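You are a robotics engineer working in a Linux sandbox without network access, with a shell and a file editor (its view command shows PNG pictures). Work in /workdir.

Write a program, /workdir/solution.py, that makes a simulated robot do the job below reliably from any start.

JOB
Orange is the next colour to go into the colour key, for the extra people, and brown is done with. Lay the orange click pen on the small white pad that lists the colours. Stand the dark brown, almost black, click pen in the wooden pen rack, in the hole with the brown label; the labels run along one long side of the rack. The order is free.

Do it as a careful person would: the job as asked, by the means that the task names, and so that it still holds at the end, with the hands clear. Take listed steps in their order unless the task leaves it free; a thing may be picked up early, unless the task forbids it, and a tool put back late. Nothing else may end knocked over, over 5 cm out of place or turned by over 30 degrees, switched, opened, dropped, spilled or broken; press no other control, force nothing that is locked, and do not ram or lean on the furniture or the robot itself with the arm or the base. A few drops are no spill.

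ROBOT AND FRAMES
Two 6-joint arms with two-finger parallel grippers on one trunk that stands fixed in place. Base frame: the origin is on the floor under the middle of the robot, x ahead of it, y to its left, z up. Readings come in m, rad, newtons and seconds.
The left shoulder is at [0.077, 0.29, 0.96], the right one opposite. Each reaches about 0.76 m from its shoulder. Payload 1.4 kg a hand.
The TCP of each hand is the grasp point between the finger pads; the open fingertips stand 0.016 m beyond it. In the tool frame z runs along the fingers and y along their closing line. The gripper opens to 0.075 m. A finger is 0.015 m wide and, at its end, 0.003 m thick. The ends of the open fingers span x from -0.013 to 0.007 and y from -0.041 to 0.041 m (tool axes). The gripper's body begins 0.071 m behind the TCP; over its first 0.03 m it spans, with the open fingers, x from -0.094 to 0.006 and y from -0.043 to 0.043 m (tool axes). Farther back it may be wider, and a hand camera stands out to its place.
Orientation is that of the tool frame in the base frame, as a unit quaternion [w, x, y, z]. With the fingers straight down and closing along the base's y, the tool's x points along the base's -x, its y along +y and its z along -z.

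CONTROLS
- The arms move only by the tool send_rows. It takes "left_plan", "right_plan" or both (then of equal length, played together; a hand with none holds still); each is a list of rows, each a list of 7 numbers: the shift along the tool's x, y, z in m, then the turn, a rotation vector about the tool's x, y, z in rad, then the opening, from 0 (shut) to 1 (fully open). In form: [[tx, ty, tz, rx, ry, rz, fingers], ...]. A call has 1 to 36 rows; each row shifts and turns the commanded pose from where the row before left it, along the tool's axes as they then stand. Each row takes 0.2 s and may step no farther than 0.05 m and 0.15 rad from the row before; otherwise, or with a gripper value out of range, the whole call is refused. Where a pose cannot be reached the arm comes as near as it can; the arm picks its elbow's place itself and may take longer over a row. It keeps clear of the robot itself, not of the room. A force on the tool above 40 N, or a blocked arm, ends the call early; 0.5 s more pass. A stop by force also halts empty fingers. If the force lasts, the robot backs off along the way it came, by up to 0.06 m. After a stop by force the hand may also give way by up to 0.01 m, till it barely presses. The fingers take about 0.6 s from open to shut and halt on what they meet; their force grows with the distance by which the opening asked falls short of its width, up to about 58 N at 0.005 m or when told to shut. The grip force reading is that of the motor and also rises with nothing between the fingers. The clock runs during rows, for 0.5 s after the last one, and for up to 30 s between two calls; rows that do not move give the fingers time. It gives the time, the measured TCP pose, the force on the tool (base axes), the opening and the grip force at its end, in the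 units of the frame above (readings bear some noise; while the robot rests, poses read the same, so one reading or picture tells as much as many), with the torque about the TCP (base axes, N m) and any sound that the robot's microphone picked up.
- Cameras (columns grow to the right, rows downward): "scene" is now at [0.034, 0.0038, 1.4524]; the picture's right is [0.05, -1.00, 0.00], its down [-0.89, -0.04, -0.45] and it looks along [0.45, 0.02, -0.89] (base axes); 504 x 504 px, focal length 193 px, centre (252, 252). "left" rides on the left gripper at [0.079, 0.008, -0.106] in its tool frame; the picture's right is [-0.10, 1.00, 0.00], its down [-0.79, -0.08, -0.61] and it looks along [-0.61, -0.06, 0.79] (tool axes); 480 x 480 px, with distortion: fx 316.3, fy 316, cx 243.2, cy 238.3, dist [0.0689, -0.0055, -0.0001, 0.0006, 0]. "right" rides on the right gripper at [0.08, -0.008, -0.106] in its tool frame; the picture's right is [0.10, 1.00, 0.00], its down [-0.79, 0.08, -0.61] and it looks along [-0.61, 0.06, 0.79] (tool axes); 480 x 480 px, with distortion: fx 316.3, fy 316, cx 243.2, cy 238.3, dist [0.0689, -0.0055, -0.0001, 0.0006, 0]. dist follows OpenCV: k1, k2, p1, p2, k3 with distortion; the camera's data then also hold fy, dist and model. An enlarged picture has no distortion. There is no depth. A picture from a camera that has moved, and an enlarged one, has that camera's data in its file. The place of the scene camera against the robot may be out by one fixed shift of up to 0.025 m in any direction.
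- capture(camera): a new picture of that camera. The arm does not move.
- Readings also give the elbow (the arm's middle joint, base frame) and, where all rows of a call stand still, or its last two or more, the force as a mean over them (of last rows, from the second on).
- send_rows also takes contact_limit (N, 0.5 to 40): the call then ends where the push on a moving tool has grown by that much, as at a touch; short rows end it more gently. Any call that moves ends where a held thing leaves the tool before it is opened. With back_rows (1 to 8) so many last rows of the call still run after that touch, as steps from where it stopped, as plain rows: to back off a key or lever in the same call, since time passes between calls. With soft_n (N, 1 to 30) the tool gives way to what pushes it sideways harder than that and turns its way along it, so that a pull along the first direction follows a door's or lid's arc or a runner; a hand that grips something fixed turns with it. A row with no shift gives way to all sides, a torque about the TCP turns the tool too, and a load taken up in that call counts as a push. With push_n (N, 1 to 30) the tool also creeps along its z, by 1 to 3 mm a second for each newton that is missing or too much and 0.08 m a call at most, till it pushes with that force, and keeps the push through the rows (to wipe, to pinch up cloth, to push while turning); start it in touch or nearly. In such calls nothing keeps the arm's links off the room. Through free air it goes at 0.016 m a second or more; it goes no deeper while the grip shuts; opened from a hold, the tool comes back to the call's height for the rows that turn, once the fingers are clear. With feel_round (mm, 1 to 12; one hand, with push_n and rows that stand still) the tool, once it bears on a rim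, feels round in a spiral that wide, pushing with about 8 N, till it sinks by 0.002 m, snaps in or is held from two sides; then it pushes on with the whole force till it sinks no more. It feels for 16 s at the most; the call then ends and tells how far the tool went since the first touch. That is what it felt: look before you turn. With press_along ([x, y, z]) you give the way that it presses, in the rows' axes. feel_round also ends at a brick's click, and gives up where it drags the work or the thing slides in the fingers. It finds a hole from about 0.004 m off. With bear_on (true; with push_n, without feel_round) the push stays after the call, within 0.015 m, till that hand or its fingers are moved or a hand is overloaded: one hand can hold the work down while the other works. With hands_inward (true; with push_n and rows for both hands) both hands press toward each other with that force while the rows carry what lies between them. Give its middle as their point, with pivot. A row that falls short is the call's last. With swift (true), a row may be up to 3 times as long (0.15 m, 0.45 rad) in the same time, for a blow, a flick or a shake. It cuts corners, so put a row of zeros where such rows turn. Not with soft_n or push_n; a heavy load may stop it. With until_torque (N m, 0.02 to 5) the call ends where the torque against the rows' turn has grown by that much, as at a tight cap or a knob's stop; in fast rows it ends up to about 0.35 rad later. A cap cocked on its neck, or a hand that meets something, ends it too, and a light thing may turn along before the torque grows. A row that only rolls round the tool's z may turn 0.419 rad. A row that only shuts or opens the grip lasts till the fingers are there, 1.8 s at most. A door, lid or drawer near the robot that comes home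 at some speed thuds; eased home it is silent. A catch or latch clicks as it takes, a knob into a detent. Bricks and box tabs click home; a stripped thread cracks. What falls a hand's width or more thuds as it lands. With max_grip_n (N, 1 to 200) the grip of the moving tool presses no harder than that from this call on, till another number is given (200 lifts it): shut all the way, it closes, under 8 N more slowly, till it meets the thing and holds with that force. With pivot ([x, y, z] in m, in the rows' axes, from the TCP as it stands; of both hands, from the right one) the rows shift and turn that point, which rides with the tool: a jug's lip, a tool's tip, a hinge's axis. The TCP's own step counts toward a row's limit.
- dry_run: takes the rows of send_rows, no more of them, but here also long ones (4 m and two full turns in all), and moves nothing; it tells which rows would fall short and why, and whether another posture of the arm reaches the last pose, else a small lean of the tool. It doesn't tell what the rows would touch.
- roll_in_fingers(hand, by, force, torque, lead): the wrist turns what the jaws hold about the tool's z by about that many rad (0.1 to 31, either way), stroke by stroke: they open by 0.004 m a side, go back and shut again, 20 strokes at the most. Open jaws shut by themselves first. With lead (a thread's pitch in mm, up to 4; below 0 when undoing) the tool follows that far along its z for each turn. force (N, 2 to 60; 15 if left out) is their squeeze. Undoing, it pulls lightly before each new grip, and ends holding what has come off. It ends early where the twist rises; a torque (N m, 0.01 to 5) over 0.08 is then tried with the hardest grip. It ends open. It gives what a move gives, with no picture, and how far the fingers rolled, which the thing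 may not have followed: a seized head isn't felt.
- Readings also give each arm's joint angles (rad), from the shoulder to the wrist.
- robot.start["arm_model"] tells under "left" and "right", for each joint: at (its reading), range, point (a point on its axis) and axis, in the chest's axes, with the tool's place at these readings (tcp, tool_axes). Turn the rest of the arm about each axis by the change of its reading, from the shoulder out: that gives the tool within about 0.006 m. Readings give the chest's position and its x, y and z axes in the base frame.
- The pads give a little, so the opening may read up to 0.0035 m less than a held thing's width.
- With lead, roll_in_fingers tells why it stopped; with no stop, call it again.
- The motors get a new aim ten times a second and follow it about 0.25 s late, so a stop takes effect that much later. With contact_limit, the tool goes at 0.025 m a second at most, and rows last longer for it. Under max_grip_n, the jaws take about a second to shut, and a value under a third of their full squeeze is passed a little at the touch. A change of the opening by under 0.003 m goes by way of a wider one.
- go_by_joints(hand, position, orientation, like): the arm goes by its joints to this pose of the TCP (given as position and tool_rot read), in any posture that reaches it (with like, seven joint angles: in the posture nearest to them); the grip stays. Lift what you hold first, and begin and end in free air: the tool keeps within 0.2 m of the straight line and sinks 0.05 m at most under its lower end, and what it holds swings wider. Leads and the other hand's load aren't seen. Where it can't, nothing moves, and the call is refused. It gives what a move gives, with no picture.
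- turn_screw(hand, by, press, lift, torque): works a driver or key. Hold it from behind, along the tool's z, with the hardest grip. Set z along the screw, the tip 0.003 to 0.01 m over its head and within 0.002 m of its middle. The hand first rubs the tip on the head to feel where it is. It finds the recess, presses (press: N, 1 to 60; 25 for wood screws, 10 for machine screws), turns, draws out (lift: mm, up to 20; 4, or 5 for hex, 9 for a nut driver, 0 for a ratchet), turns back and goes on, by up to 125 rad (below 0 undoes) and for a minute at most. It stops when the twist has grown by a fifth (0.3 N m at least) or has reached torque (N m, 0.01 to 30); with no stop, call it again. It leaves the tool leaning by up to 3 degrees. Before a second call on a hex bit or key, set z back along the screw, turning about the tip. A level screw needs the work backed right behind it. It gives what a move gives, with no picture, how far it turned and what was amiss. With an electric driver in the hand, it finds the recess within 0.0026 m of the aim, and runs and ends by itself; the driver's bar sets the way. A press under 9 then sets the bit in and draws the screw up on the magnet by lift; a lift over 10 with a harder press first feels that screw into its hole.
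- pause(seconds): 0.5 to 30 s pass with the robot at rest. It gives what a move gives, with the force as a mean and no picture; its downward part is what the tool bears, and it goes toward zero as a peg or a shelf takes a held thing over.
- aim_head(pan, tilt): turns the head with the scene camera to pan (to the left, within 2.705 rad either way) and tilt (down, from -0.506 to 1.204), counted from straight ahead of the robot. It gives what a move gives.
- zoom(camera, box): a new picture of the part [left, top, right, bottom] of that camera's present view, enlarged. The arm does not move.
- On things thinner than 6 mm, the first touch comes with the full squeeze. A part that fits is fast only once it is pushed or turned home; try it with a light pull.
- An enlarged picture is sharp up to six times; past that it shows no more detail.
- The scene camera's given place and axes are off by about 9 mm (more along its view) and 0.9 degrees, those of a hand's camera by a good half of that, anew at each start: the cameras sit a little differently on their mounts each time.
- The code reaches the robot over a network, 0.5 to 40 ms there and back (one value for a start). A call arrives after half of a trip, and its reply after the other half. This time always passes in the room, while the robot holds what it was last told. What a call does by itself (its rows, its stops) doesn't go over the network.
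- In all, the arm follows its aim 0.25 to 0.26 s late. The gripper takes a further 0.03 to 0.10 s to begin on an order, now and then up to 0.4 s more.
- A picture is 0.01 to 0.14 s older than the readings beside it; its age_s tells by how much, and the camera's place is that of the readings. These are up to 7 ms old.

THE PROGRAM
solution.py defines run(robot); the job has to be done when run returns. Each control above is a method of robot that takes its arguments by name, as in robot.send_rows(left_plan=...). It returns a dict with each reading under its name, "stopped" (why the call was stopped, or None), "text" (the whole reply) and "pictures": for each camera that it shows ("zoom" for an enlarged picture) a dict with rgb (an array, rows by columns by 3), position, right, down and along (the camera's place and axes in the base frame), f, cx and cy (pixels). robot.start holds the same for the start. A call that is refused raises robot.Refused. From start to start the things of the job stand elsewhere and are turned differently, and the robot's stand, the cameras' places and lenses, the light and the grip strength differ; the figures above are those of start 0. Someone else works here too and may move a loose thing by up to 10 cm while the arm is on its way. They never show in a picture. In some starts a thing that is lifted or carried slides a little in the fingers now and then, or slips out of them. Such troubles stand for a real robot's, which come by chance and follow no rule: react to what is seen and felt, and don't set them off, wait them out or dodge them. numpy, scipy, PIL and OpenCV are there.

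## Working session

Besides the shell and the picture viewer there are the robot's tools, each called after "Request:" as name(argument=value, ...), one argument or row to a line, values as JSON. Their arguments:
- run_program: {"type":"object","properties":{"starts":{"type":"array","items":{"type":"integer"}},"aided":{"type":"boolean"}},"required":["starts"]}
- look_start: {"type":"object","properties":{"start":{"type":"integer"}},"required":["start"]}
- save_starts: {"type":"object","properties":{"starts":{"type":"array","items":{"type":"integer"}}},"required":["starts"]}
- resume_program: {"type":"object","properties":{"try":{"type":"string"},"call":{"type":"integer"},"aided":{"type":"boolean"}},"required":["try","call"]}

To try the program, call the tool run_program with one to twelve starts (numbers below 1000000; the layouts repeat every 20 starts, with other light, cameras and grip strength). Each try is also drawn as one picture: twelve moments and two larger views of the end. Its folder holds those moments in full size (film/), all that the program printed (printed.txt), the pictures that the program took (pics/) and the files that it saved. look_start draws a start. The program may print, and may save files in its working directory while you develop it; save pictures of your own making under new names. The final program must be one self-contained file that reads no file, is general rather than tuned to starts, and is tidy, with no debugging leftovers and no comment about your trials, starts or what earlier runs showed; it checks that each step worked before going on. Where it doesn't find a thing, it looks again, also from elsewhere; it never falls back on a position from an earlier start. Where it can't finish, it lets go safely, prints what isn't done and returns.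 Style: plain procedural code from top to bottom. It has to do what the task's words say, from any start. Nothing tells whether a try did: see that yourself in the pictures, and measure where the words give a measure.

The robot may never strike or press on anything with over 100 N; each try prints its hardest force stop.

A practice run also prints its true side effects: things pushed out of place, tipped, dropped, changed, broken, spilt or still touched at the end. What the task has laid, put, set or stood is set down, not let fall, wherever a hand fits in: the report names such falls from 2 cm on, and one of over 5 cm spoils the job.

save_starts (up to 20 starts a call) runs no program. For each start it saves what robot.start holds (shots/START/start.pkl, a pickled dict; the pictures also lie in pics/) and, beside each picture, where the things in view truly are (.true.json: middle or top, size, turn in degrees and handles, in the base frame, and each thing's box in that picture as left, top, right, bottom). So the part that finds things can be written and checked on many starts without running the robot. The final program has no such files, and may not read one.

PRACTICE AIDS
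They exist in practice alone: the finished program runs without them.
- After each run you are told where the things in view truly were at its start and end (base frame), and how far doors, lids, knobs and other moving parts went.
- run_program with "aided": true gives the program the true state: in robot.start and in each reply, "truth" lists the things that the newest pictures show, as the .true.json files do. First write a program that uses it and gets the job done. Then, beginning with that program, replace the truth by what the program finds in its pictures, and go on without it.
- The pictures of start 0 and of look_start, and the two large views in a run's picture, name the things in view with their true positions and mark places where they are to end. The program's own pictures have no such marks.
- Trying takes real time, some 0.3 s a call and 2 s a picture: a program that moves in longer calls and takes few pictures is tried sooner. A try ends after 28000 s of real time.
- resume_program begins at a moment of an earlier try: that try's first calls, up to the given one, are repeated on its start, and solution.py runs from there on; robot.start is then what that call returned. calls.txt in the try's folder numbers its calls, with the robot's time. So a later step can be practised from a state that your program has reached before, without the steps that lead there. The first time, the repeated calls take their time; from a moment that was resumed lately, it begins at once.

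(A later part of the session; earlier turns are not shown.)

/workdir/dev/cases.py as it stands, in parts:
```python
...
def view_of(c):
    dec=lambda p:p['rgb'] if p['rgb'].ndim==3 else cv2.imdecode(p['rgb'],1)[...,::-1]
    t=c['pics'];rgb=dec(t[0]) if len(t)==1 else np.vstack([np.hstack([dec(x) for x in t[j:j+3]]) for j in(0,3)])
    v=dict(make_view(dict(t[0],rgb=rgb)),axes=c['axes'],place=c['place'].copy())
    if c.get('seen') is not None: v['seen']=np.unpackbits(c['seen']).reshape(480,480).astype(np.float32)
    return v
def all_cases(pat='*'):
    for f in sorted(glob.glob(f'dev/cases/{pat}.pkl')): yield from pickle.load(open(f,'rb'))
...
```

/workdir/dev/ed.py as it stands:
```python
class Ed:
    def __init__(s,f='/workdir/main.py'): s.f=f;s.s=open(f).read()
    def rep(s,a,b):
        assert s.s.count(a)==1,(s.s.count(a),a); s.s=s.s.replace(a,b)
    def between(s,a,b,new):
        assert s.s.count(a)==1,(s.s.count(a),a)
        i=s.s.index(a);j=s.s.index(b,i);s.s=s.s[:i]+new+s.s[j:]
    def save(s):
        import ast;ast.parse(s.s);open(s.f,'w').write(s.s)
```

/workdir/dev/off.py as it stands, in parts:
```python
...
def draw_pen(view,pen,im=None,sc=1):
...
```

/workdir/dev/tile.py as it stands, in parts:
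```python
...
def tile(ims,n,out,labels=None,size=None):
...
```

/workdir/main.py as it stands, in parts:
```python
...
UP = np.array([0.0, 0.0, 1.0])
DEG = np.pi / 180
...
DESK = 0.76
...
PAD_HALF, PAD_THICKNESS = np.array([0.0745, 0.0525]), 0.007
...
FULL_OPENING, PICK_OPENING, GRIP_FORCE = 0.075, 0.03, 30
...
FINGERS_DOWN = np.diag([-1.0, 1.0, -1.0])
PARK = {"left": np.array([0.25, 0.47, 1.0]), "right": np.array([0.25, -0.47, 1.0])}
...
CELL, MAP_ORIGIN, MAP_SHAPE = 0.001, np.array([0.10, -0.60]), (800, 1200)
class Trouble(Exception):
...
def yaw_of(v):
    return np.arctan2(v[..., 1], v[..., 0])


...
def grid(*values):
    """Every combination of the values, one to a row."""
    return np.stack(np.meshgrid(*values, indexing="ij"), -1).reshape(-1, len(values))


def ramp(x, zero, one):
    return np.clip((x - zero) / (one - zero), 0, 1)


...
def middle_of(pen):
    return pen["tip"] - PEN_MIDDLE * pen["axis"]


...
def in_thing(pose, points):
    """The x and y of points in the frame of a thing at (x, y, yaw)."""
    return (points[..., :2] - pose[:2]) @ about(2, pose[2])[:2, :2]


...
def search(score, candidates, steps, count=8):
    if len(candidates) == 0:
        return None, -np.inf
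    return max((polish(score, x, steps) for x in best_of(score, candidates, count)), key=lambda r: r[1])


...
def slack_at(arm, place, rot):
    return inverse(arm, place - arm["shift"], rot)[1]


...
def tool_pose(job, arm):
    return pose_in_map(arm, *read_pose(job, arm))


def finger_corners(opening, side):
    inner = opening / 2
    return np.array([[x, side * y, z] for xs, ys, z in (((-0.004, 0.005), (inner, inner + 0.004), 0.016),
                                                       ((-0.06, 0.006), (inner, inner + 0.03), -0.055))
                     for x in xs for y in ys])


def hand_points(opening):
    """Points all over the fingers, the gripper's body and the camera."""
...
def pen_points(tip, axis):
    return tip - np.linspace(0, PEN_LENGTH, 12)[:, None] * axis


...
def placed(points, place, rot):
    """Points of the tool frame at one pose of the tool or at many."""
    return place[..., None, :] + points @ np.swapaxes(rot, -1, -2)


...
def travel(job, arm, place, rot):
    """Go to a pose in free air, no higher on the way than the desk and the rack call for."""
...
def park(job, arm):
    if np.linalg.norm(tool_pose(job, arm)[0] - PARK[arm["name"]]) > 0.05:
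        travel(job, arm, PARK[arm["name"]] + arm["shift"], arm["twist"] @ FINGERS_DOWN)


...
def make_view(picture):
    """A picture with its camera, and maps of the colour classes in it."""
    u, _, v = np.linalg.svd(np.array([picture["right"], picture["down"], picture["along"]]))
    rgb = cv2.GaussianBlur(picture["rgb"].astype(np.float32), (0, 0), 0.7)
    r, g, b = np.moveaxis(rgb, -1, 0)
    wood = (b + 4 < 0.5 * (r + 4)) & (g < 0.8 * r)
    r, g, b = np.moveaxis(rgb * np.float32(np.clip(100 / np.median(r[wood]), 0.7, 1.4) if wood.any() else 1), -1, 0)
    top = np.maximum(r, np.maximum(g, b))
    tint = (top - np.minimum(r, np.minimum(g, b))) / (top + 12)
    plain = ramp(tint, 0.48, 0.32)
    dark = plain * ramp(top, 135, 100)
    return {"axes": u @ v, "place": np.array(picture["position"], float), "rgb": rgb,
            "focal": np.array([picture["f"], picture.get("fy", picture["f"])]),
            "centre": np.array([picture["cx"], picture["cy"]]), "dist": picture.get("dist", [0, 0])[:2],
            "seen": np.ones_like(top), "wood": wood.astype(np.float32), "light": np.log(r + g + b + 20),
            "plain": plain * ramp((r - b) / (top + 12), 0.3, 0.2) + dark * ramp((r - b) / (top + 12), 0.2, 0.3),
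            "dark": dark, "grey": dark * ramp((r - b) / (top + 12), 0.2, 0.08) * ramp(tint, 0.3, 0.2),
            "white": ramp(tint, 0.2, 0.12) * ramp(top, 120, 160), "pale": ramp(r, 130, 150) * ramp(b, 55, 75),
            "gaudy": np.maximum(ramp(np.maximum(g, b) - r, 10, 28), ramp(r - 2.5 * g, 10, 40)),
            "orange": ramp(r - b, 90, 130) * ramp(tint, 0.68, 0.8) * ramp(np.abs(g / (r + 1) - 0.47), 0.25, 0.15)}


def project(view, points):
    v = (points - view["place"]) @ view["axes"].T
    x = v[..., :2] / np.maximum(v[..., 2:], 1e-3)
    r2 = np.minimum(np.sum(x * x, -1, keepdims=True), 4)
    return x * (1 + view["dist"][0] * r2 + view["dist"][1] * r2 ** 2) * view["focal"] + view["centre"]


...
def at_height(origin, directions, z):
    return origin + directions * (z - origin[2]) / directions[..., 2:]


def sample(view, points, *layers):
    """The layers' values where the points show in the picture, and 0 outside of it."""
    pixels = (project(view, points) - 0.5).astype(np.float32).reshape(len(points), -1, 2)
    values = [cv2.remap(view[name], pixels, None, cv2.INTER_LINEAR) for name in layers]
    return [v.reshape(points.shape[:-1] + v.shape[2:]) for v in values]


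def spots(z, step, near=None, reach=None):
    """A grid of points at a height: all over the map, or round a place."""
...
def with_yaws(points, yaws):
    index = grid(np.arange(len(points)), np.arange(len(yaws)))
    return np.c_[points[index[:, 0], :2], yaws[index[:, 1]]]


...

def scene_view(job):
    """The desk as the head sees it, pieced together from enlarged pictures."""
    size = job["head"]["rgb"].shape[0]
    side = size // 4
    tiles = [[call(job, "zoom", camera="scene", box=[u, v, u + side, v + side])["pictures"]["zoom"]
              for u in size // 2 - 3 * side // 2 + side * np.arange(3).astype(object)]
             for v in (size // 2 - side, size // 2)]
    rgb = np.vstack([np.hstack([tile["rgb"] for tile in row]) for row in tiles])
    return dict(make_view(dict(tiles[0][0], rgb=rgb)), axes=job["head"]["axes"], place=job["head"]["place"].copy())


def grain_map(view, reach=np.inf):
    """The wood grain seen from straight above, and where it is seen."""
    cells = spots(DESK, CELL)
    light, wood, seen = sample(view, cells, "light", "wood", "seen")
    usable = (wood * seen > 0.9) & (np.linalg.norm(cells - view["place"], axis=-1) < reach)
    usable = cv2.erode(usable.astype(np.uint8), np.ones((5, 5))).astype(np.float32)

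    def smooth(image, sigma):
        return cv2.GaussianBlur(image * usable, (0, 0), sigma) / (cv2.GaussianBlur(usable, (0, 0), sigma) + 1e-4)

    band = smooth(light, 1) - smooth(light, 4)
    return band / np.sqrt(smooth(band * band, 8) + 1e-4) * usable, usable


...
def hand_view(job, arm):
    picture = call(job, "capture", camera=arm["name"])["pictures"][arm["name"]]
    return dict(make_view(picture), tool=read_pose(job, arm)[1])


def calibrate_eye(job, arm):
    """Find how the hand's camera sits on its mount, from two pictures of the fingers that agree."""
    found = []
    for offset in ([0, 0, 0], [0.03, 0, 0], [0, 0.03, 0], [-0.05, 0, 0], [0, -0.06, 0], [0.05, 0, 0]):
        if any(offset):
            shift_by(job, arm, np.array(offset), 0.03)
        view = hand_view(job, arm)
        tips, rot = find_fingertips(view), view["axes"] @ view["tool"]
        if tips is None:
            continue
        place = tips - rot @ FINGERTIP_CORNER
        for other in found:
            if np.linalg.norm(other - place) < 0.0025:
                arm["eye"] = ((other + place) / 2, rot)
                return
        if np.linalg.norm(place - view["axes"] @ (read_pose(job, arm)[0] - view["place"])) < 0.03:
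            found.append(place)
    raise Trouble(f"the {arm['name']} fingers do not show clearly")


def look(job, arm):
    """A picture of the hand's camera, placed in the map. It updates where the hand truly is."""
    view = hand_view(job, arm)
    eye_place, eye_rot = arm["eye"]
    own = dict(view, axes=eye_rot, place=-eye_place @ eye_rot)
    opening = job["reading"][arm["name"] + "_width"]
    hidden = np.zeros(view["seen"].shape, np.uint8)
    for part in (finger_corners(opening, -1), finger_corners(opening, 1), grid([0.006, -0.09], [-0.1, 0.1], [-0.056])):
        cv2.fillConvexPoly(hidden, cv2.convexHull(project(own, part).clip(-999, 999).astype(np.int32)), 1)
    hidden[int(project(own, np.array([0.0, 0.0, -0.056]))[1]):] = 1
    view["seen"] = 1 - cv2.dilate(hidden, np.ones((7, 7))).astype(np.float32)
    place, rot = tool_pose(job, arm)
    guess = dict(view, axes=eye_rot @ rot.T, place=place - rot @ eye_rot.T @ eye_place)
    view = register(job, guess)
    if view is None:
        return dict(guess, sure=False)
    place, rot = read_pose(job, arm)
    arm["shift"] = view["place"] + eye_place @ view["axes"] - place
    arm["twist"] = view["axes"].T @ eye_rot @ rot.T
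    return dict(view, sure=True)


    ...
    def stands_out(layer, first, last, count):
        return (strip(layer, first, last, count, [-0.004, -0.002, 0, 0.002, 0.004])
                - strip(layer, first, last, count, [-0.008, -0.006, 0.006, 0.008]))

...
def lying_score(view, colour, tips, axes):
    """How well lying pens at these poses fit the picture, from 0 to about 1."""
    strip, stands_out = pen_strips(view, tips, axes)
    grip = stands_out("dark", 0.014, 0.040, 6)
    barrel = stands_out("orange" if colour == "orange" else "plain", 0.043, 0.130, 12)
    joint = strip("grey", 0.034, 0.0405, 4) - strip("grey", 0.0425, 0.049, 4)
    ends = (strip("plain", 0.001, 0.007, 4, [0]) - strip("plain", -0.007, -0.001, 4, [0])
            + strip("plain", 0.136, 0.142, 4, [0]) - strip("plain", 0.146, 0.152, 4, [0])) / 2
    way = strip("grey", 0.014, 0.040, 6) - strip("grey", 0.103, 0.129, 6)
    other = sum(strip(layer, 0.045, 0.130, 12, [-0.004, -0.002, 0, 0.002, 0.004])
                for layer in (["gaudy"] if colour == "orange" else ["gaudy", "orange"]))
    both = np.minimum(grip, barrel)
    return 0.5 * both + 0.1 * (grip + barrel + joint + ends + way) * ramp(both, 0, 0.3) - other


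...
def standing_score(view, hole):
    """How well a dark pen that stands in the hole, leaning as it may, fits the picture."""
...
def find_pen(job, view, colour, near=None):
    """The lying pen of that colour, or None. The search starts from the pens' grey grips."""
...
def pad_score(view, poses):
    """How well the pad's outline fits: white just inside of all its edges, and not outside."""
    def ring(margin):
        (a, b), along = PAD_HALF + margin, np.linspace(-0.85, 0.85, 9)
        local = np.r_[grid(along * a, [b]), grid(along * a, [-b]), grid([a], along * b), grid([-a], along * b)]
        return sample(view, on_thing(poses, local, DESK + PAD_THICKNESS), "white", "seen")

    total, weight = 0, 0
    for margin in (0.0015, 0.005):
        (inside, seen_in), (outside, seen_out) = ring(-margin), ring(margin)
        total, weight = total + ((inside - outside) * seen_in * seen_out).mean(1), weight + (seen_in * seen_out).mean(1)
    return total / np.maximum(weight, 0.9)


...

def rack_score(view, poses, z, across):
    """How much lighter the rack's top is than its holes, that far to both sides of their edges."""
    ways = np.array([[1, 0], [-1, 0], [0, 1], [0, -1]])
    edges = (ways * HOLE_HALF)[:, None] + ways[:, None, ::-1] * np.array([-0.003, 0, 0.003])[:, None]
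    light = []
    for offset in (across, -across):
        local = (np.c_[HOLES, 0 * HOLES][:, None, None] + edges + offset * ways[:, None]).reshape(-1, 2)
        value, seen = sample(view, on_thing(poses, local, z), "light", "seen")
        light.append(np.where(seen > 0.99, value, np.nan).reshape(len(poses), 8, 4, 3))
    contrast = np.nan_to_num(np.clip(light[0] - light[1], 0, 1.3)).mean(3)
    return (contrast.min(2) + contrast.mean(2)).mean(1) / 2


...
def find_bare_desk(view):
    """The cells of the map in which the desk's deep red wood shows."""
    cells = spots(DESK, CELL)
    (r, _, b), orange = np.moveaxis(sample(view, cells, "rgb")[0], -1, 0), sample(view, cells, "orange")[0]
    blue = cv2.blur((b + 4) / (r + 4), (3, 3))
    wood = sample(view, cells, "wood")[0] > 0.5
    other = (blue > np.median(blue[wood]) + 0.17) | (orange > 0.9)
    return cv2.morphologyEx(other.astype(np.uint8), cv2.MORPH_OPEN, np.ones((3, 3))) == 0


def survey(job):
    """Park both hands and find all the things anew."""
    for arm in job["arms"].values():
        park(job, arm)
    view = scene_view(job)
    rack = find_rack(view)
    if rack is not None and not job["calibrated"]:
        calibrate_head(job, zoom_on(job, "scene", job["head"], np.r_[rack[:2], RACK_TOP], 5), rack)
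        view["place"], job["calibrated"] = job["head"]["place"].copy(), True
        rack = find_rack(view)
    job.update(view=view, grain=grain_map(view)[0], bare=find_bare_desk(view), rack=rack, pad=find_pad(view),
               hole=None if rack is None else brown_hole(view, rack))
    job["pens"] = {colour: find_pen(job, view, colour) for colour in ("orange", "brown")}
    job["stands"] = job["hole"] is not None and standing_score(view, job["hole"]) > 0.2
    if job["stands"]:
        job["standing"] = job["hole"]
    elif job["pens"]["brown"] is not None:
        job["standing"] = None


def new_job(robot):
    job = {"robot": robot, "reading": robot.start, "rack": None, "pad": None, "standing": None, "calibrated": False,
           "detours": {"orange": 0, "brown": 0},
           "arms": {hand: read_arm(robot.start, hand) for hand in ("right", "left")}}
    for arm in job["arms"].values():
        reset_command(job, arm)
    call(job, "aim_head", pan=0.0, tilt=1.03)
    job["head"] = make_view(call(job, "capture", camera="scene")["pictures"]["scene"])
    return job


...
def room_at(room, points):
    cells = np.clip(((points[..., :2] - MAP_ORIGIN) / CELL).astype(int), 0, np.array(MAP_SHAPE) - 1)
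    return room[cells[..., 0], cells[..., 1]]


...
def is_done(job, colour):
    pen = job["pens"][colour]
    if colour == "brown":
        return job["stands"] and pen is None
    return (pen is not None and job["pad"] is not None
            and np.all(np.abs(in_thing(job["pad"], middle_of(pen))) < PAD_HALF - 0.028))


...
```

```bash
cd /workdir; PYTHONPATH=dev python3 - <<'E'
from ed import Ed
e=Ed()
e.between('''            "orange": ramp(r - b, 90''','\n\n\ndef project(','''            "orange": ramp(np.log(np.maximum(r - b, 1)), 4.0, 5.25) * ramp(np.abs(g / (r + 1) - 0.5), 0.22, 0.14)}''')
e.rep('''    barrel = stands_out("orange" if colour == "orange" else "plain", 0.043, 0.130, 12)
''','''    barrel = stands_out("orange", 0.043, 0.091, 10) if colour == "orange" else stands_out("plain", 0.043, 0.130, 12)
''')
e.rep("(orange > 0.9)","(orange > 0.8)")
e.between('''    total, weight = 0, 0
    for margin in (0.0015, 0.005):''',"def rack_score",'''    total = 0
    for margin in (0.0015, 0.005):
        (inside, seen_in), (outside, seen_out) = ring(-margin), ring(margin)
        total = total + ((inside - outside - 0.5) * seen_in * seen_out).mean(1)
    return total


def find_pad(view, near=None):
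    """The pad's x, y and the yaw of its long side, or None. Near a known place, part of it may be hidden."""
    points = spots(DESK + PAD_THICKNESS, 0.005, near, 0.15)
    white, seen = sample(view, points, "white", "seen")
    blank = cv2.morphologyEx(white * seen, cv2.MORPH_CLOSE, np.ones((5, 5)))
    middles = points[cv2.blur(blank, (15, 15)) > 0.5 * cv2.blur(seen, (15, 15)) + 0.05]
    starts = with_yaws(middles, np.arange(0, 180, 5) * DEG)
    pose, score = search(lambda c: pad_score(view, c), starts if near is None else np.r_[starts, [near]],
                         [0.002, 0.002, 2 * DEG])
    return pose if score > (0.45 if near is None else 0.18) else None


''')
e.rep('''"""How well the pad's outline fits: white just inside of all its edges, and not outside."""''','''"""How well the pad's outline fits, from -1 to 1: white just inside of its edges, and not outside."""''')
e.between('''    return dict(make_view(dict(tiles[0][0], rgb=rgb))''',"def grain_map",'''    view = dict(make_view(dict(tiles[0][0], rgb=rgb)), axes=job["head"]["axes"], place=job["head"]["place"].copy())
    hide(view, [project(view, placed(hand_points(FULL_OPENING), *tool_pose(job, arm))) for arm in job["arms"].values()], 61)
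    return view


''')
e.rep('''def scene_view(job):''','''def hide(view, parts, margin):
    """Mark as not seen what lies behind parts of the robot, each given by some of its pixels."""
    hidden = np.zeros(view["seen"].shape, np.uint8)
    for pixels in parts:
        cv2.fillConvexPoly(hidden, cv2.convexHull(pixels.clip(-9999, 9999).astype(np.int32)), 1)
    view["seen"] = 1 - cv2.dilate(hidden, np.ones((margin, margin))).astype(np.float32)


def scene_view(job):''')
e.between('''    hidden = np.zeros(view["seen"].shape, np.uint8)
    for part in (finger''','''    place, rot = tool_pose(job, arm)
    guess = dict(view''','''    body = grid([0, view["rgb"].shape[1]], [project(own, np.array([0.0, 0.0, -0.056]))[1], view["rgb"].shape[0]])
    hide(view, [project(own, finger_corners(opening, side)) for side in (-1, 1)] + [body], 7)
''')
e.between('''def calibrate_eye(job, arm):''','''        view = hand_view(job, arm)
        tips, rot''','''def calibrate_eye(job, arm):
    """Find how the hand's camera sits on its mount, from two pictures of the fingers against bare desk."""
    places = spots(DESK + 0.17, 0.03, PARK[arm["name"]], 0.45).reshape(-1, 3)
    room = cv2.distanceTransform(job["bare"].astype(np.uint8), cv2.DIST_L2, 3) * CELL
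    behind_tips = room_at(room, places[:, None] + grid([0.1], [-0.09, 0.09], [0])).min(1)
    cost = (3 * ramp(behind_tips, 0.04, 0) + np.linalg.norm(places - PARK[arm["name"]], axis=-1)
            + 9 * ramp(slack_at(arm, places, np.tile(FINGERS_DOWN, (len(places), 1, 1))), 0.25, 0.1)
            + 9 * (places[:, 0] < PARK[arm["name"]][0]))
    found, arm["opening"] = [], FULL_OPENING
    for spot in places[np.argsort(cost)[:8]]:
        travel(job, arm, spot, FINGERS_DOWN)
''')
e.between('''    job["stands"] = job["hole"] is not None''',"def new_job",'''    if job["pens"]["brown"] is not None:
        job["standing"] = None
    job["stands"] = job["standing"] is not None and job["hole"] is not None and standing_score(view, job["hole"]) > 0.2


''')
e.rep('return job["stands"] and pen is None','return job["stands"]')
e.rep('''            for arm in job["arms"].values():
                if arm["eye"] is None:
                    calibrate_eye(job, arm)
''','''            for arm in job["arms"].values():
                if arm["eye"] is None:
                    calibrate_eye(job, arm)
                    park(job, arm)
''')
e.save()
E
cat > dev/evalp.py <<'E'
from cases import *
import sys
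pat=sys.argv[1] if len(sys.argv)>1 else '*'
o=main.search;res=[]
def spy(*a,**k): res.append(o(*a,**k));return res[-1]
main.search=spy
def cmp(p,t):
    if p is None: return 'NONE(%.2f)'%res[-1][1]
    d=middle_of(p)-middle_of(t);return '%.2f a%.0f s%.0f y%.0f'%(res[-1][1],d@t['axis']*1000,d@np.cross(UP,t['axis'])*1000,((yaw_of(p['axis'])-yaw_of(t['axis']))/DEG+180)%360-180)
for c in all_cases(pat):
    v=view_of(c);out=f"{c['name']:16}{c['kind'][0]}";job={'pad':c['pad']}
    if c['kind']=='survey':
        hide(v,[project(v,placed(hand_points(FULL_OPENING),PARK[h],FINGERS_DOWN)) for h in PARK],61)
    for col,t in c['pens'].items():
        lies=t['z']<0.773
        if c['kind']=='survey':
            if lies: out+=f" | {col[0]} {cmp(find_pen(job,v,col),t)}"
            w=dict(v,grey=v['grey'].copy())
            if lies:
                for p in project(v,pen_points(t['tip'],t['axis'])): cv2.circle(w['grey'],tuple(int(x) for x in p),20,0,-1)
            find_pen(job,w,col);out+=' false %.2f'%res[-1][1]
        elif lies and np.linalg.norm((middle_of(t)-at_height(v['place'],v['axes'][2]-0.4*v['axes'][1],DESK))[:2])<0.09:
            out+=f" | {col[0]} {cmp(find_pen(job,v,col,middle_of(t)),t)}"
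    if c['kind']=='survey' or c['pens']['orange']['z']>0.775:
        p=find_pad(v,None if c['kind']=='survey' else c['pad']);out+=' | pad %.2f %s'%(res[-1][1],None if p is None else (in_thing(c['pad'],p)*1000).round())
    if '|' in out: print(out)
E
python3 dev/evalp.py
```

```text
009_start3:13   s | o 0.71 a1 s-0 y0 false 0.19 | b 0.75 a2 s-1 y1 false 0.40 | pad 0.98 [0. 0.]
009_start3:21   l | o 0.72 a2 s0 y-0
009_start3:25   l | o 0.61 a2 s0 y-0
009_start3:30   l | pad 0.41 [1. 1.]
009_start3:32   l | pad 0.52 [1. 0.]
009_start3:34   l | pad 0.40 [ 0. -0.]
009_start3:44   s | o 0.76 a2 s0 y1 false 0.19 | b 0.75 a1 s-1 y1 false 0.40 | pad 0.92 [-0.  0.]
009_start3:46   l | b 0.81 a2 s1 y0
009_start3:50   l | b 0.77 a1 s-1 y1
011_start0:13   s | o 0.74 a-1 s2 y-0 false 0.18 | b 0.79 a1 s1 y-0 false 0.40 | pad 0.76 [-0.  0.]
011_start2:13   s | o 0.71 a1 s-1 y-2 false 0.17 | b 0.72 a-1 s2 y-2 false 0.38 | pad 0.83 [-0. -0.]
011_start2:21   l | o 0.75 a1 s-2 y-1
011_start2:25   l | o 0.63 a1 s-2 y-1
011_start2:30   l | pad 0.42 [ 1. -1.]
011_start2:32   l | pad 0.36 [-2. -1.]
011_start2:42   s | o 0.71 a1 s1 y-2 false 0.19 | b 0.72 a-1 s2 y-2 false 0.39 | pad 0.80 [ 0. -1.]
011_start4:13   s | o 0.77 a3 s0 y-0 false 0.15 | b 0.78 a-0 s-1 y1 false 0.40 | pad 0.99 [0. 0.]
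011_start4:21   l | o 0.79 a2 s-0 y-0
011_start4:25   l | o 0.72 a3 s-0 y1
011_start4:30   l | pad 0.53 [1. 0.]
011_start4:32   l | pad 0.46 [ 0. -0.]
011_start4:34   l | pad 0.49 [1. 0.]
011_start4:44   s | o 0.67 a3 s0 y-1 false 0.18 | b 0.78 a0 s-1 y1 false 0.40 | pad 0.93 [ 0. -0.]
011_start5:13   s | o 0.71 a2 s-1 y1 false 0.18 | b 0.79 a-1 s-1 y-0 false 0.45 | pad 0.97 [0. 0.]
011_start5:21   l | o 0.78 a2 s-1 y1
011_start5:24   l | o 0.61 a2 s-0 y0
011_start5:29   l | pad 0.70 [1. 1.]
011_start5:31   l | pad 0.65 [-0.  1.]
011_start5:41   s | o 0.78 a2 s1 y-1 false 0.18 | b 0.79 a-1 s-1 y-0 false 0.45 | pad 0.95 [0. 0.]
011_start6:13   s | o 0.73 a3 s-0 y-1 false 0.16 | b 0.78 a1 s-0 y0 false 0.40 | pad 0.99 [-0. -0.]
011_start6:21   l | o 0.49 a4 s-0 y-1
011_start6:25   l | o 0.42 a6 s-0 y-1
011_start6:34   l | o 0.47 a3 s-0 y-0
011_start6:37   l | o 0.42 a4 s-0 y-1
011_start6:77   l | o 0.52 a3 s-0 y-0
011_start6:89   l | o 0.48 a3 s-0 y-0
011_start6:145  l | o 0.44 a2 s-0 y-0
011_start7:13   s | o 0.69 a3 s-1 y0 false 0.14 | b 0.78 a2 s0 y-1 false 0.46 | pad 1.00 [-0. -0.]
011_start7:21   l | o 0.73 a2 s-0 y-1
011_start7:25   l | o 0.57 a2 s-0 y-1
011_start7:30   l | pad 0.40 [-1.  0.]
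011_start7:32   l | pad 0.44 [-1.  1.]
011_start7:42   s | o 0.68 a2 s-1 y0 false 0.14 | b 0.79 a2 s0 y-1 false 0.46 | pad 0.94 [-0.  0.]
```

```bash
cd /workdir; cat > dev/t2.py <<'E'
from cases import *
ims=[]
for c in all_cases():
    if c['name'] not in('009_start3:13','011_start5:13','011_start7:13','011_start0:13'): continue
    v=view_of(c);hide(v,[project(v,placed(hand_points(FULL_OPENING),PARK[h],FINGERS_DOWN)) for h in PARK],61);t=c['pens']['brown']
    for p in project(v,pen_points(t['tip'],t['axis'])): cv2.circle(v['grey'],tuple(int(x) for x in p),20,0,-1)
    f=find_pen({'pad':None},v,'brown');print(f);q=project(v,middle_of(f)).astype(int)+150;im=draw_pen(v,f);im[v['seen']<.5]//=2
    ims.append(cv2.copyMakeBorder(im,150,150,150,150,0)[q[1]-150:q[1]+150,q[0]-150:q[0]+150])
tile(ims,4,'dev/t.png')
E
python3 dev/t2.py
```

```text
{'tip': array([0.1762, 0.5133, 0.765 ]), 'axis': array([-0.0109,  0.9999,  0.    ])}
{'tip': array([0.1988, 0.5173, 0.765 ]), 'axis': array([-0.0055,  1.    ,  0.    ])}
{'tip': array([ 0.1733, -0.4376,  0.765 ]), 'axis': array([0.0153, 0.9999, 0.    ])}
{'tip': array([ 0.1789, -0.4164,  0.765 ]), 'axis': array([0., 1., 0.])}
```

View /workdir/dev/t.png

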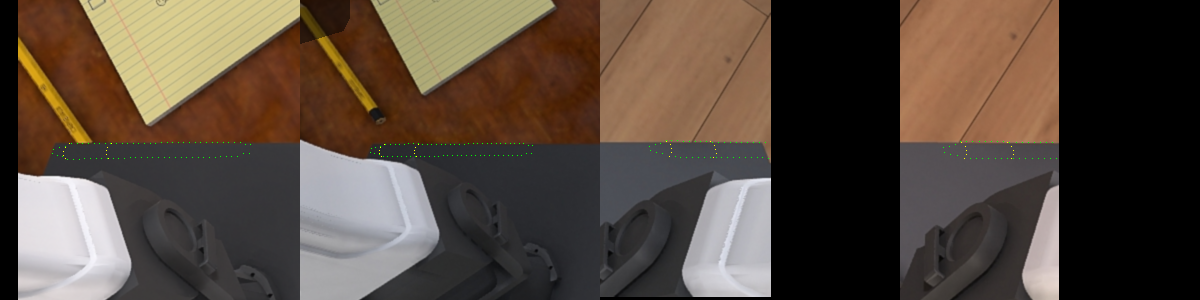

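```bash
cd /workdir; ls; ls dev runs; wc -l main.py; sed -n 1,330p main.py
```

```text
dev
main.py
pics
runs
shots
solution.py
start0
dev:
__pycache__
an1.py
an2.py
an3.py
an4.py
an5.py
an6.py
build.sh
cams.py
cases
cases.py
ed.py
evalp.py
feas.py
instr.py
kin.py
layouts.py
mot.py
off.py
rec.py
sheet.py
sheet_left0.png
sheet_left1.png
sheet_right0.png
sheet_right1.png
sheet_scene0.png
sheet_scene1.png
sheet_scene2.png
sheet_scene3.png
t.png
t2.py
t_plan.py
t_run1.py
t_survey.py
tile.py
vis.py

runs:
003_start0
004_start0
005_start0
006_start0
006_start1
006_start2
006_start3
007_start1
008_start12
009_start3
010_start1
010_start3
011_start0
011_start2
011_start4
011_start5
011_start6
011_start7
1237 main.py
"""Lay the orange pen on the colour key pad and stand the brown pen in the rack.

The head camera makes a map of the desk. The hand cameras find their true pose in that
map from the wood grain, which takes out the error of the arms' readings. Both the head
camera and the left hand's camera watch the brown pen on its way into the hole.
"""
import cv2
import numpy as np
from scipy.optimize import least_squares
from scipy.spatial.transform import Rotation

UP = np.array([0.0, 0.0, 1.0])
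DEG = np.pi / 180

# Sizes of the things, in m. Places along a pen are counted from its tip.
DESK = 0.76
PEN_RADIUS, PEN_LENGTH, PEN_MIDDLE = 0.005, 0.143, 0.069
PAD_HALF, PAD_THICKNESS = np.array([0.0745, 0.0525]), 0.007
RACK_HALF, RACK_FOOT_HALF = np.array([0.11, 0.019]), np.array([0.11, 0.036])
RACK_TOP, HOLE_HALF, HOLE_DEPTH = DESK + 0.058, 0.007, 0.048
HOLES = (np.arange(8) - 3.5) * 0.026

# The hand, in its tool frame, and the arm.
FULL_OPENING, PICK_OPENING, GRIP_FORCE = 0.075, 0.03, 30
PINCH = np.array([0.0005, 0.0, 0.0115])
FINGERTIP_CORNER, FINGERTIP_SPAN = np.array([0.005, 0.0, 0.016]), 0.080
FINGERS_DOWN = np.diag([-1.0, 1.0, -1.0])
PARK = {"left": np.array([0.25, 0.47, 1.0]), "right": np.array([0.25, -0.47, 1.0])}
JOINTS = [0, 1, 3, 4, 5, 6]
STICTION = np.array([0.005, 0.020, 0.018, 0.009, 0.005, 0.005])
DITHER = STICTION * [1, 1, -1, 1, 1, 1]
HOVER, CARRY, SKIM = 0.08, 0.04, 0.014

# What it costs a plan to lay a pen down on the way and take it anew; a barely reachable pose costs 3.
DETOUR_COST = 1.5

# The map of the desk: one cell is a millimetre, rows run along x and columns along y.
CELL, MAP_ORIGIN, MAP_SHAPE = 0.001, np.array([0.10, -0.60]), (800, 1200)


class Trouble(Exception):
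    """A step did not work out, and the job has to go on from a fresh look at the desk."""


# ---------------------------------------------------------------- geometry

def unit(v):
    return v / np.linalg.norm(v, axis=-1, keepdims=True)


def heading(yaw):
    return np.stack([np.cos(yaw), np.sin(yaw), np.zeros_like(yaw)], -1)


def yaw_of(v):
    return np.arctan2(v[..., 1], v[..., 0])


def angle_between(a, b):
    return np.arccos(np.clip(np.sum(unit(a) * unit(b), -1), -1, 1))


def about(axis, angle):
    """Rotation matrices about the x (0), y (1) or z (2) axis."""
    i, j = (axis + 1) % 3, (axis + 2) % 3
    m = np.zeros(np.shape(angle) + (3, 3))
    m[..., axis, axis] = 1
    m[..., i, i] = m[..., j, j] = np.cos(angle)
    m[..., j, i] = np.sin(angle)
    m[..., i, j] = -np.sin(angle)
    return m


def rotated(rot, v):
    return (rot @ np.asarray(v)[..., None])[..., 0]


def rotvec(rot):
    return Rotation.from_matrix(rot).as_rotvec()


def matrix(vector):
    return Rotation.from_rotvec(vector).as_matrix()


def grid(*values):
    """Every combination of the values, one to a row."""
    return np.stack(np.meshgrid(*values, indexing="ij"), -1).reshape(-1, len(values))


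def ramp(x, zero, one):
    return np.clip((x - zero) / (one - zero), 0, 1)


def pen_frame(axis, back):
    """A pen's frame: x towards its tip, z towards the side from which the hand holds it."""
    axis, back = np.broadcast_arrays(unit(axis), back)
    side = unit(np.cross(back, axis))
    return np.stack([axis, side, np.cross(axis, side)], -1)


def middle_of(pen):
    return pen["tip"] - PEN_MIDDLE * pen["axis"]


def on_thing(pose, local, z):
    """Points given in the frame of a thing at (x, y, yaw), for one pose or for many."""
    x, y, yaw = (pose[..., i, None] for i in range(3))
    u, v = local[:, 0], local[:, 1]
    return np.stack(np.broadcast_arrays(x + u * np.cos(yaw) - v * np.sin(yaw),
                                        y + u * np.sin(yaw) + v * np.cos(yaw), z), -1)


def in_thing(pose, points):
    """The x and y of points in the frame of a thing at (x, y, yaw)."""
    return (points[..., :2] - pose[:2]) @ about(2, pose[2])[:2, :2]


def best_of(score, candidates, count=1):
    values = np.concatenate([score(candidates[i:i + 2000]) for i in range(0, len(candidates), 2000)])
    return candidates[np.argsort(-values)[:count]]


def polish(score, x, steps):
    """Climb to the nearest peak of a score; gives the place and the score there."""
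    pattern = grid(*[[0, -1, 1]] * len(x)) * steps
    for scale in 0.5 ** np.arange(5):
        for _ in range(12):
            values = score(x + pattern * scale)
            k = values.argmax()
            x = x + pattern[k] * scale
            if k == 0:
                break
    return x, values[k]


def search(score, candidates, steps, count=8):
    if len(candidates) == 0:
        return None, -np.inf
    return max((polish(score, x, steps) for x in best_of(score, candidates, count)), key=lambda r: r[1])


# ---------------------------------------------------------------- arm model

def read_arm(start, hand):
    """The arm's link lengths and limits, and the state that is kept for it."""
    model, chest = start["arm_model"][hand], np.array(start["chest position"])
    point, axis, at = np.array(model["point"]) + chest, np.array(model["axis"]), model["at"]
    sign = np.sign(axis[0, 2])
    out, fore = heading(sign * at[0]), point[4] - point[3]
    wrist = point[5] + axis[5] * ((point[6] - point[5]) @ axis[5])
    return {"name": hand, "sign": sign, "base": np.r_[point[0, :2], point[1, 2]],
            "shoulder": (point[1] - point[0]) @ out, "upper": np.linalg.norm(point[3] - point[1]),
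            "fore": np.linalg.norm(fore), "bend": np.arctan2(fore @ out, fore[2]) - at[1] - at[3],
            "wrist": np.linalg.norm(wrist - point[4]),
            "tool": (model["tcp"] + chest - wrist) @ np.array(model["tool_axes"]),
            "limits": np.array(model["range"])[JOINTS].T,
            "sag": np.zeros(6), "opening": FULL_OPENING, "held": None,
            "shift": np.zeros(3), "twist": np.eye(3), "eye": None}


def forward(arm, q):
    """The TCP's place and rotation at these joint angles."""
    plane, pitch = about(2, arm["sign"] * q[..., 0]), q[..., 1:4].sum(-1)
    links = ((arm["upper"], q[..., 1]), (arm["fore"], q[..., 1] + q[..., 2] + arm["bend"]), (arm["wrist"], pitch))
    out = arm["shoulder"] + sum(length * np.sin(angle) for length, angle in links)
    up = sum(length * np.cos(angle) for length, angle in links)
    rot = (plane @ about(1, pitch) @ about(0, arm["sign"] * (q[..., 4] - np.pi / 2))
           @ about(2, arm["sign"] * q[..., 5]))
    return arm["base"] + rotated(plane, np.stack([out, 0 * out, up], -1)) + rot @ arm["tool"], rot


def inverse(arm, place, rot):
    """Joint angles for a pose, and their least distance from a limit (below 0: out of reach)."""
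    wrist = place - rot @ arm["tool"] - arm["base"]
    yaw = yaw_of(wrist)
    m = about(2, -yaw) @ rot
    pitch = np.arctan2(m[..., 0, 2], m[..., 2, 2]) % (2 * np.pi)
    out = np.hypot(wrist[..., 0], wrist[..., 1]) - arm["shoulder"] - arm["wrist"] * np.sin(pitch)
    up = wrist[..., 2] - arm["wrist"] * np.cos(pitch)
    cosine = (out ** 2 + up ** 2 - arm["upper"] ** 2 - arm["fore"] ** 2) / (2 * arm["upper"] * arm["fore"])
    fold = np.arccos(np.clip(cosine, -1, 1))
    lift = np.arctan2(out, up) - np.arctan2(arm["fore"] * np.sin(fold), arm["upper"] + arm["fore"] * np.cos(fold))
    elbow = fold - arm["bend"]
    q = np.stack([arm["sign"] * yaw, lift, elbow, pitch - lift - elbow,
                  np.pi / 2 - arm["sign"] * np.arcsin(np.clip(m[..., 1, 2], -1, 1)),
                  arm["sign"] * np.arctan2(m[..., 1, 0], m[..., 1, 1])], -1)
    slack = np.minimum(q - arm["limits"][0], arm["limits"][1] - q).min(-1)
    return q, np.minimum(slack, (0.945 - cosine) * 2)


def slack_at(arm, place, rot):
    return inverse(arm, place - arm["shift"], rot)[1]


def joints_for(arm, place, rot):
    """Joint angles for a pose in the map. Near the limits the place goes before the rotation."""
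    place, rot = place - arm["shift"], arm["twist"].T @ rot
    q = inverse(arm, place, rot)[0]
    low, high = arm["limits"][0] + [0.05, 0.05, 0.12, 0.05, 0.05, 0.05], arm["limits"][1] - 0.05
    if np.all((q > low) & (q < high)):
        return q

    def misfit(x):
        got_place, got_rot = forward(arm, x)
        return np.r_[(got_place - place) * 30, rotvec(got_rot @ rot.T)]

    return least_squares(misfit, np.clip(q, low + 0.01, high - 0.01), bounds=(low, high), xtol=1e-4).x


def pose_in_map(arm, place, rot):
    return place + arm["shift"], arm["twist"] @ rot


def read_pose(job, arm):
    w, x, y, z = job["reading"][arm["name"] + "_tool_rot"]
    return np.array(job["reading"][arm["name"] + "_position"]), Rotation.from_quat([x, y, z, w]).as_matrix()


def tool_pose(job, arm):
    return pose_in_map(arm, *read_pose(job, arm))


def finger_corners(opening, side):
    inner = opening / 2
    return np.array([[x, side * y, z] for xs, ys, z in (((-0.004, 0.005), (inner, inner + 0.004), 0.016),
                                                       ((-0.06, 0.006), (inner, inner + 0.03), -0.055))
                     for x in xs for y in ys])


def hand_points(opening):
    """Points all over the fingers, the gripper's body and the camera."""
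    corners = [finger_corners(opening, side) for side in (-1, 1)]
    fingers = [c[:4] + t * (c[4:] - c[:4]) for c in corners for t in np.linspace(0, 1, 5)]
    body = grid(np.linspace(-0.094, 0.006, 6), np.linspace(-0.05, 0.05, 6), [-0.071, -0.1])
    camera = grid([0.03, 0.065, 0.096], [-0.022, 0.022], [-0.092, -0.124])
    return np.concatenate(fingers + [body, camera])


def pen_points(tip, axis):
    return tip - np.linspace(0, PEN_LENGTH, 12)[:, None] * axis


def rack_gap(job, points):
    """How far points are from the rack and from a pen that stands in it."""
    if job["rack"] is None:
        return np.full(points.shape[:-1], np.inf)
    flat, gaps = np.abs(in_thing(job["rack"], points)), []
    for half, top in ((RACK_HALF, RACK_TOP), (RACK_FOOT_HALF, DESK + 0.012)):
        outside = np.concatenate([flat - half, points[..., 2:] - top], -1)
        gaps.append(np.linalg.norm(np.maximum(outside, 0), axis=-1) + np.minimum(outside.max(-1), 0))
    if job["standing"] is not None:
        away = points - job["standing"]
        away[..., 2] = np.maximum(away[..., 2] - (PEN_LENGTH - HOLE_DEPTH), 0)
        gaps.append(np.linalg.norm(away, axis=-1) - 0.015)
    return np.min(gaps, 0)


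def placed(points, place, rot):
    """Points of the tool frame at one pose of the tool or at many."""
    return place[..., None, :] + points @ np.swapaxes(rot, -1, -2)


# ---------------------------------------------------------------- motion

def call(job, control, **arguments):
    reply = getattr(job["robot"], control)(**arguments)
    if "left_position" in reply:
        job["reading"] = reply
    return reply


def reset_command(job, arm):
    """Put the commanded pose where the hand is, so that later rows start from a known pose."""
    place, rot = read_pose(job, arm)
    arm["q"] = inverse(arm, place, rot)[0]
    x, y, z, w = Rotation.from_matrix(rot).as_quat().tolist()
    try:
        call(job, "go_by_joints", hand=arm["name"], position=place.tolist(), orientation=[w, x, y, z],
             like=job["reading"][arm["name"] + "_joint angles"])
    except job["robot"].Refused:
        pass


def send(job, arm, path, stride=0.03):
    """Command the arm through a list of joint angles."""
    q, rows = arm["q"], []
    place, rot = forward(arm, q)
    for goal in path:
        goal_place, goal_rot = forward(arm, goal)
        count = int(max(np.linalg.norm(goal_place - place) / stride, np.abs(goal - q).max() / 0.13,
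                        np.linalg.norm(rotvec(rot.T @ goal_rot)) / 0.125)) + 1
        for next_place, next_rot in zip(*forward(arm, np.linspace(q, goal, count + 1)[1:])):
            rows.append([*(rot.T @ (next_place - place)).tolist(), *rotvec(rot.T @ next_rot).tolist(),
                         arm["opening"] / FULL_OPENING])
            place, rot = next_place, next_rot
        q = goal
    for i in range(0, len(rows), 36):
        reply = call(job, "send_rows", **{arm["name"] + "_plan": rows[i:i + 36]})
        if reply["stopped"] or "out of reach" in reply["text"]:
            reset_command(job, arm)
            raise Trouble(f"the {arm['name']} arm stopped: {reply['stopped'] or 'out of reach'}")
    arm["q"] = q


def set_grip(job, arm, opening):
    arm["opening"] = opening
    call(job, "send_rows", max_grip_n=GRIP_FORCE, **{arm["name"] + "_plan": [[0] * 6 + [opening / FULL_OPENING]]})


def holds_pen(job, arm):
    return arm["opening"] == 0 and 0.003 < job["reading"][arm["name"] + "_width"] < 0.016


def check_hold(job, arm):
    if not holds_pen(job, arm):
        raise Trouble("the pen is not between the fingers")


def line(arm, start, place, rot, step=0.02):
    """Joint angles along a straight line from the pose at start to a pose in the map."""
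    goal = joints_for(arm, place, rot)
    first = pose_in_map(arm, *forward(arm, start))[0]
    count = int(max(np.linalg.norm(place - first) / step, np.abs(goal - start).max() / 0.1)) + 1
    share = np.linspace(0, 1, count + 1)[1:, None]
    rots = pose_in_map(arm, *forward(arm, start + share * (goal - start)))[1]
    return [joints_for(arm, p, r) for p, r in zip(first + share * (place - first), rots)]


def shift_by(job, arm, offset, stride=0.015):
```

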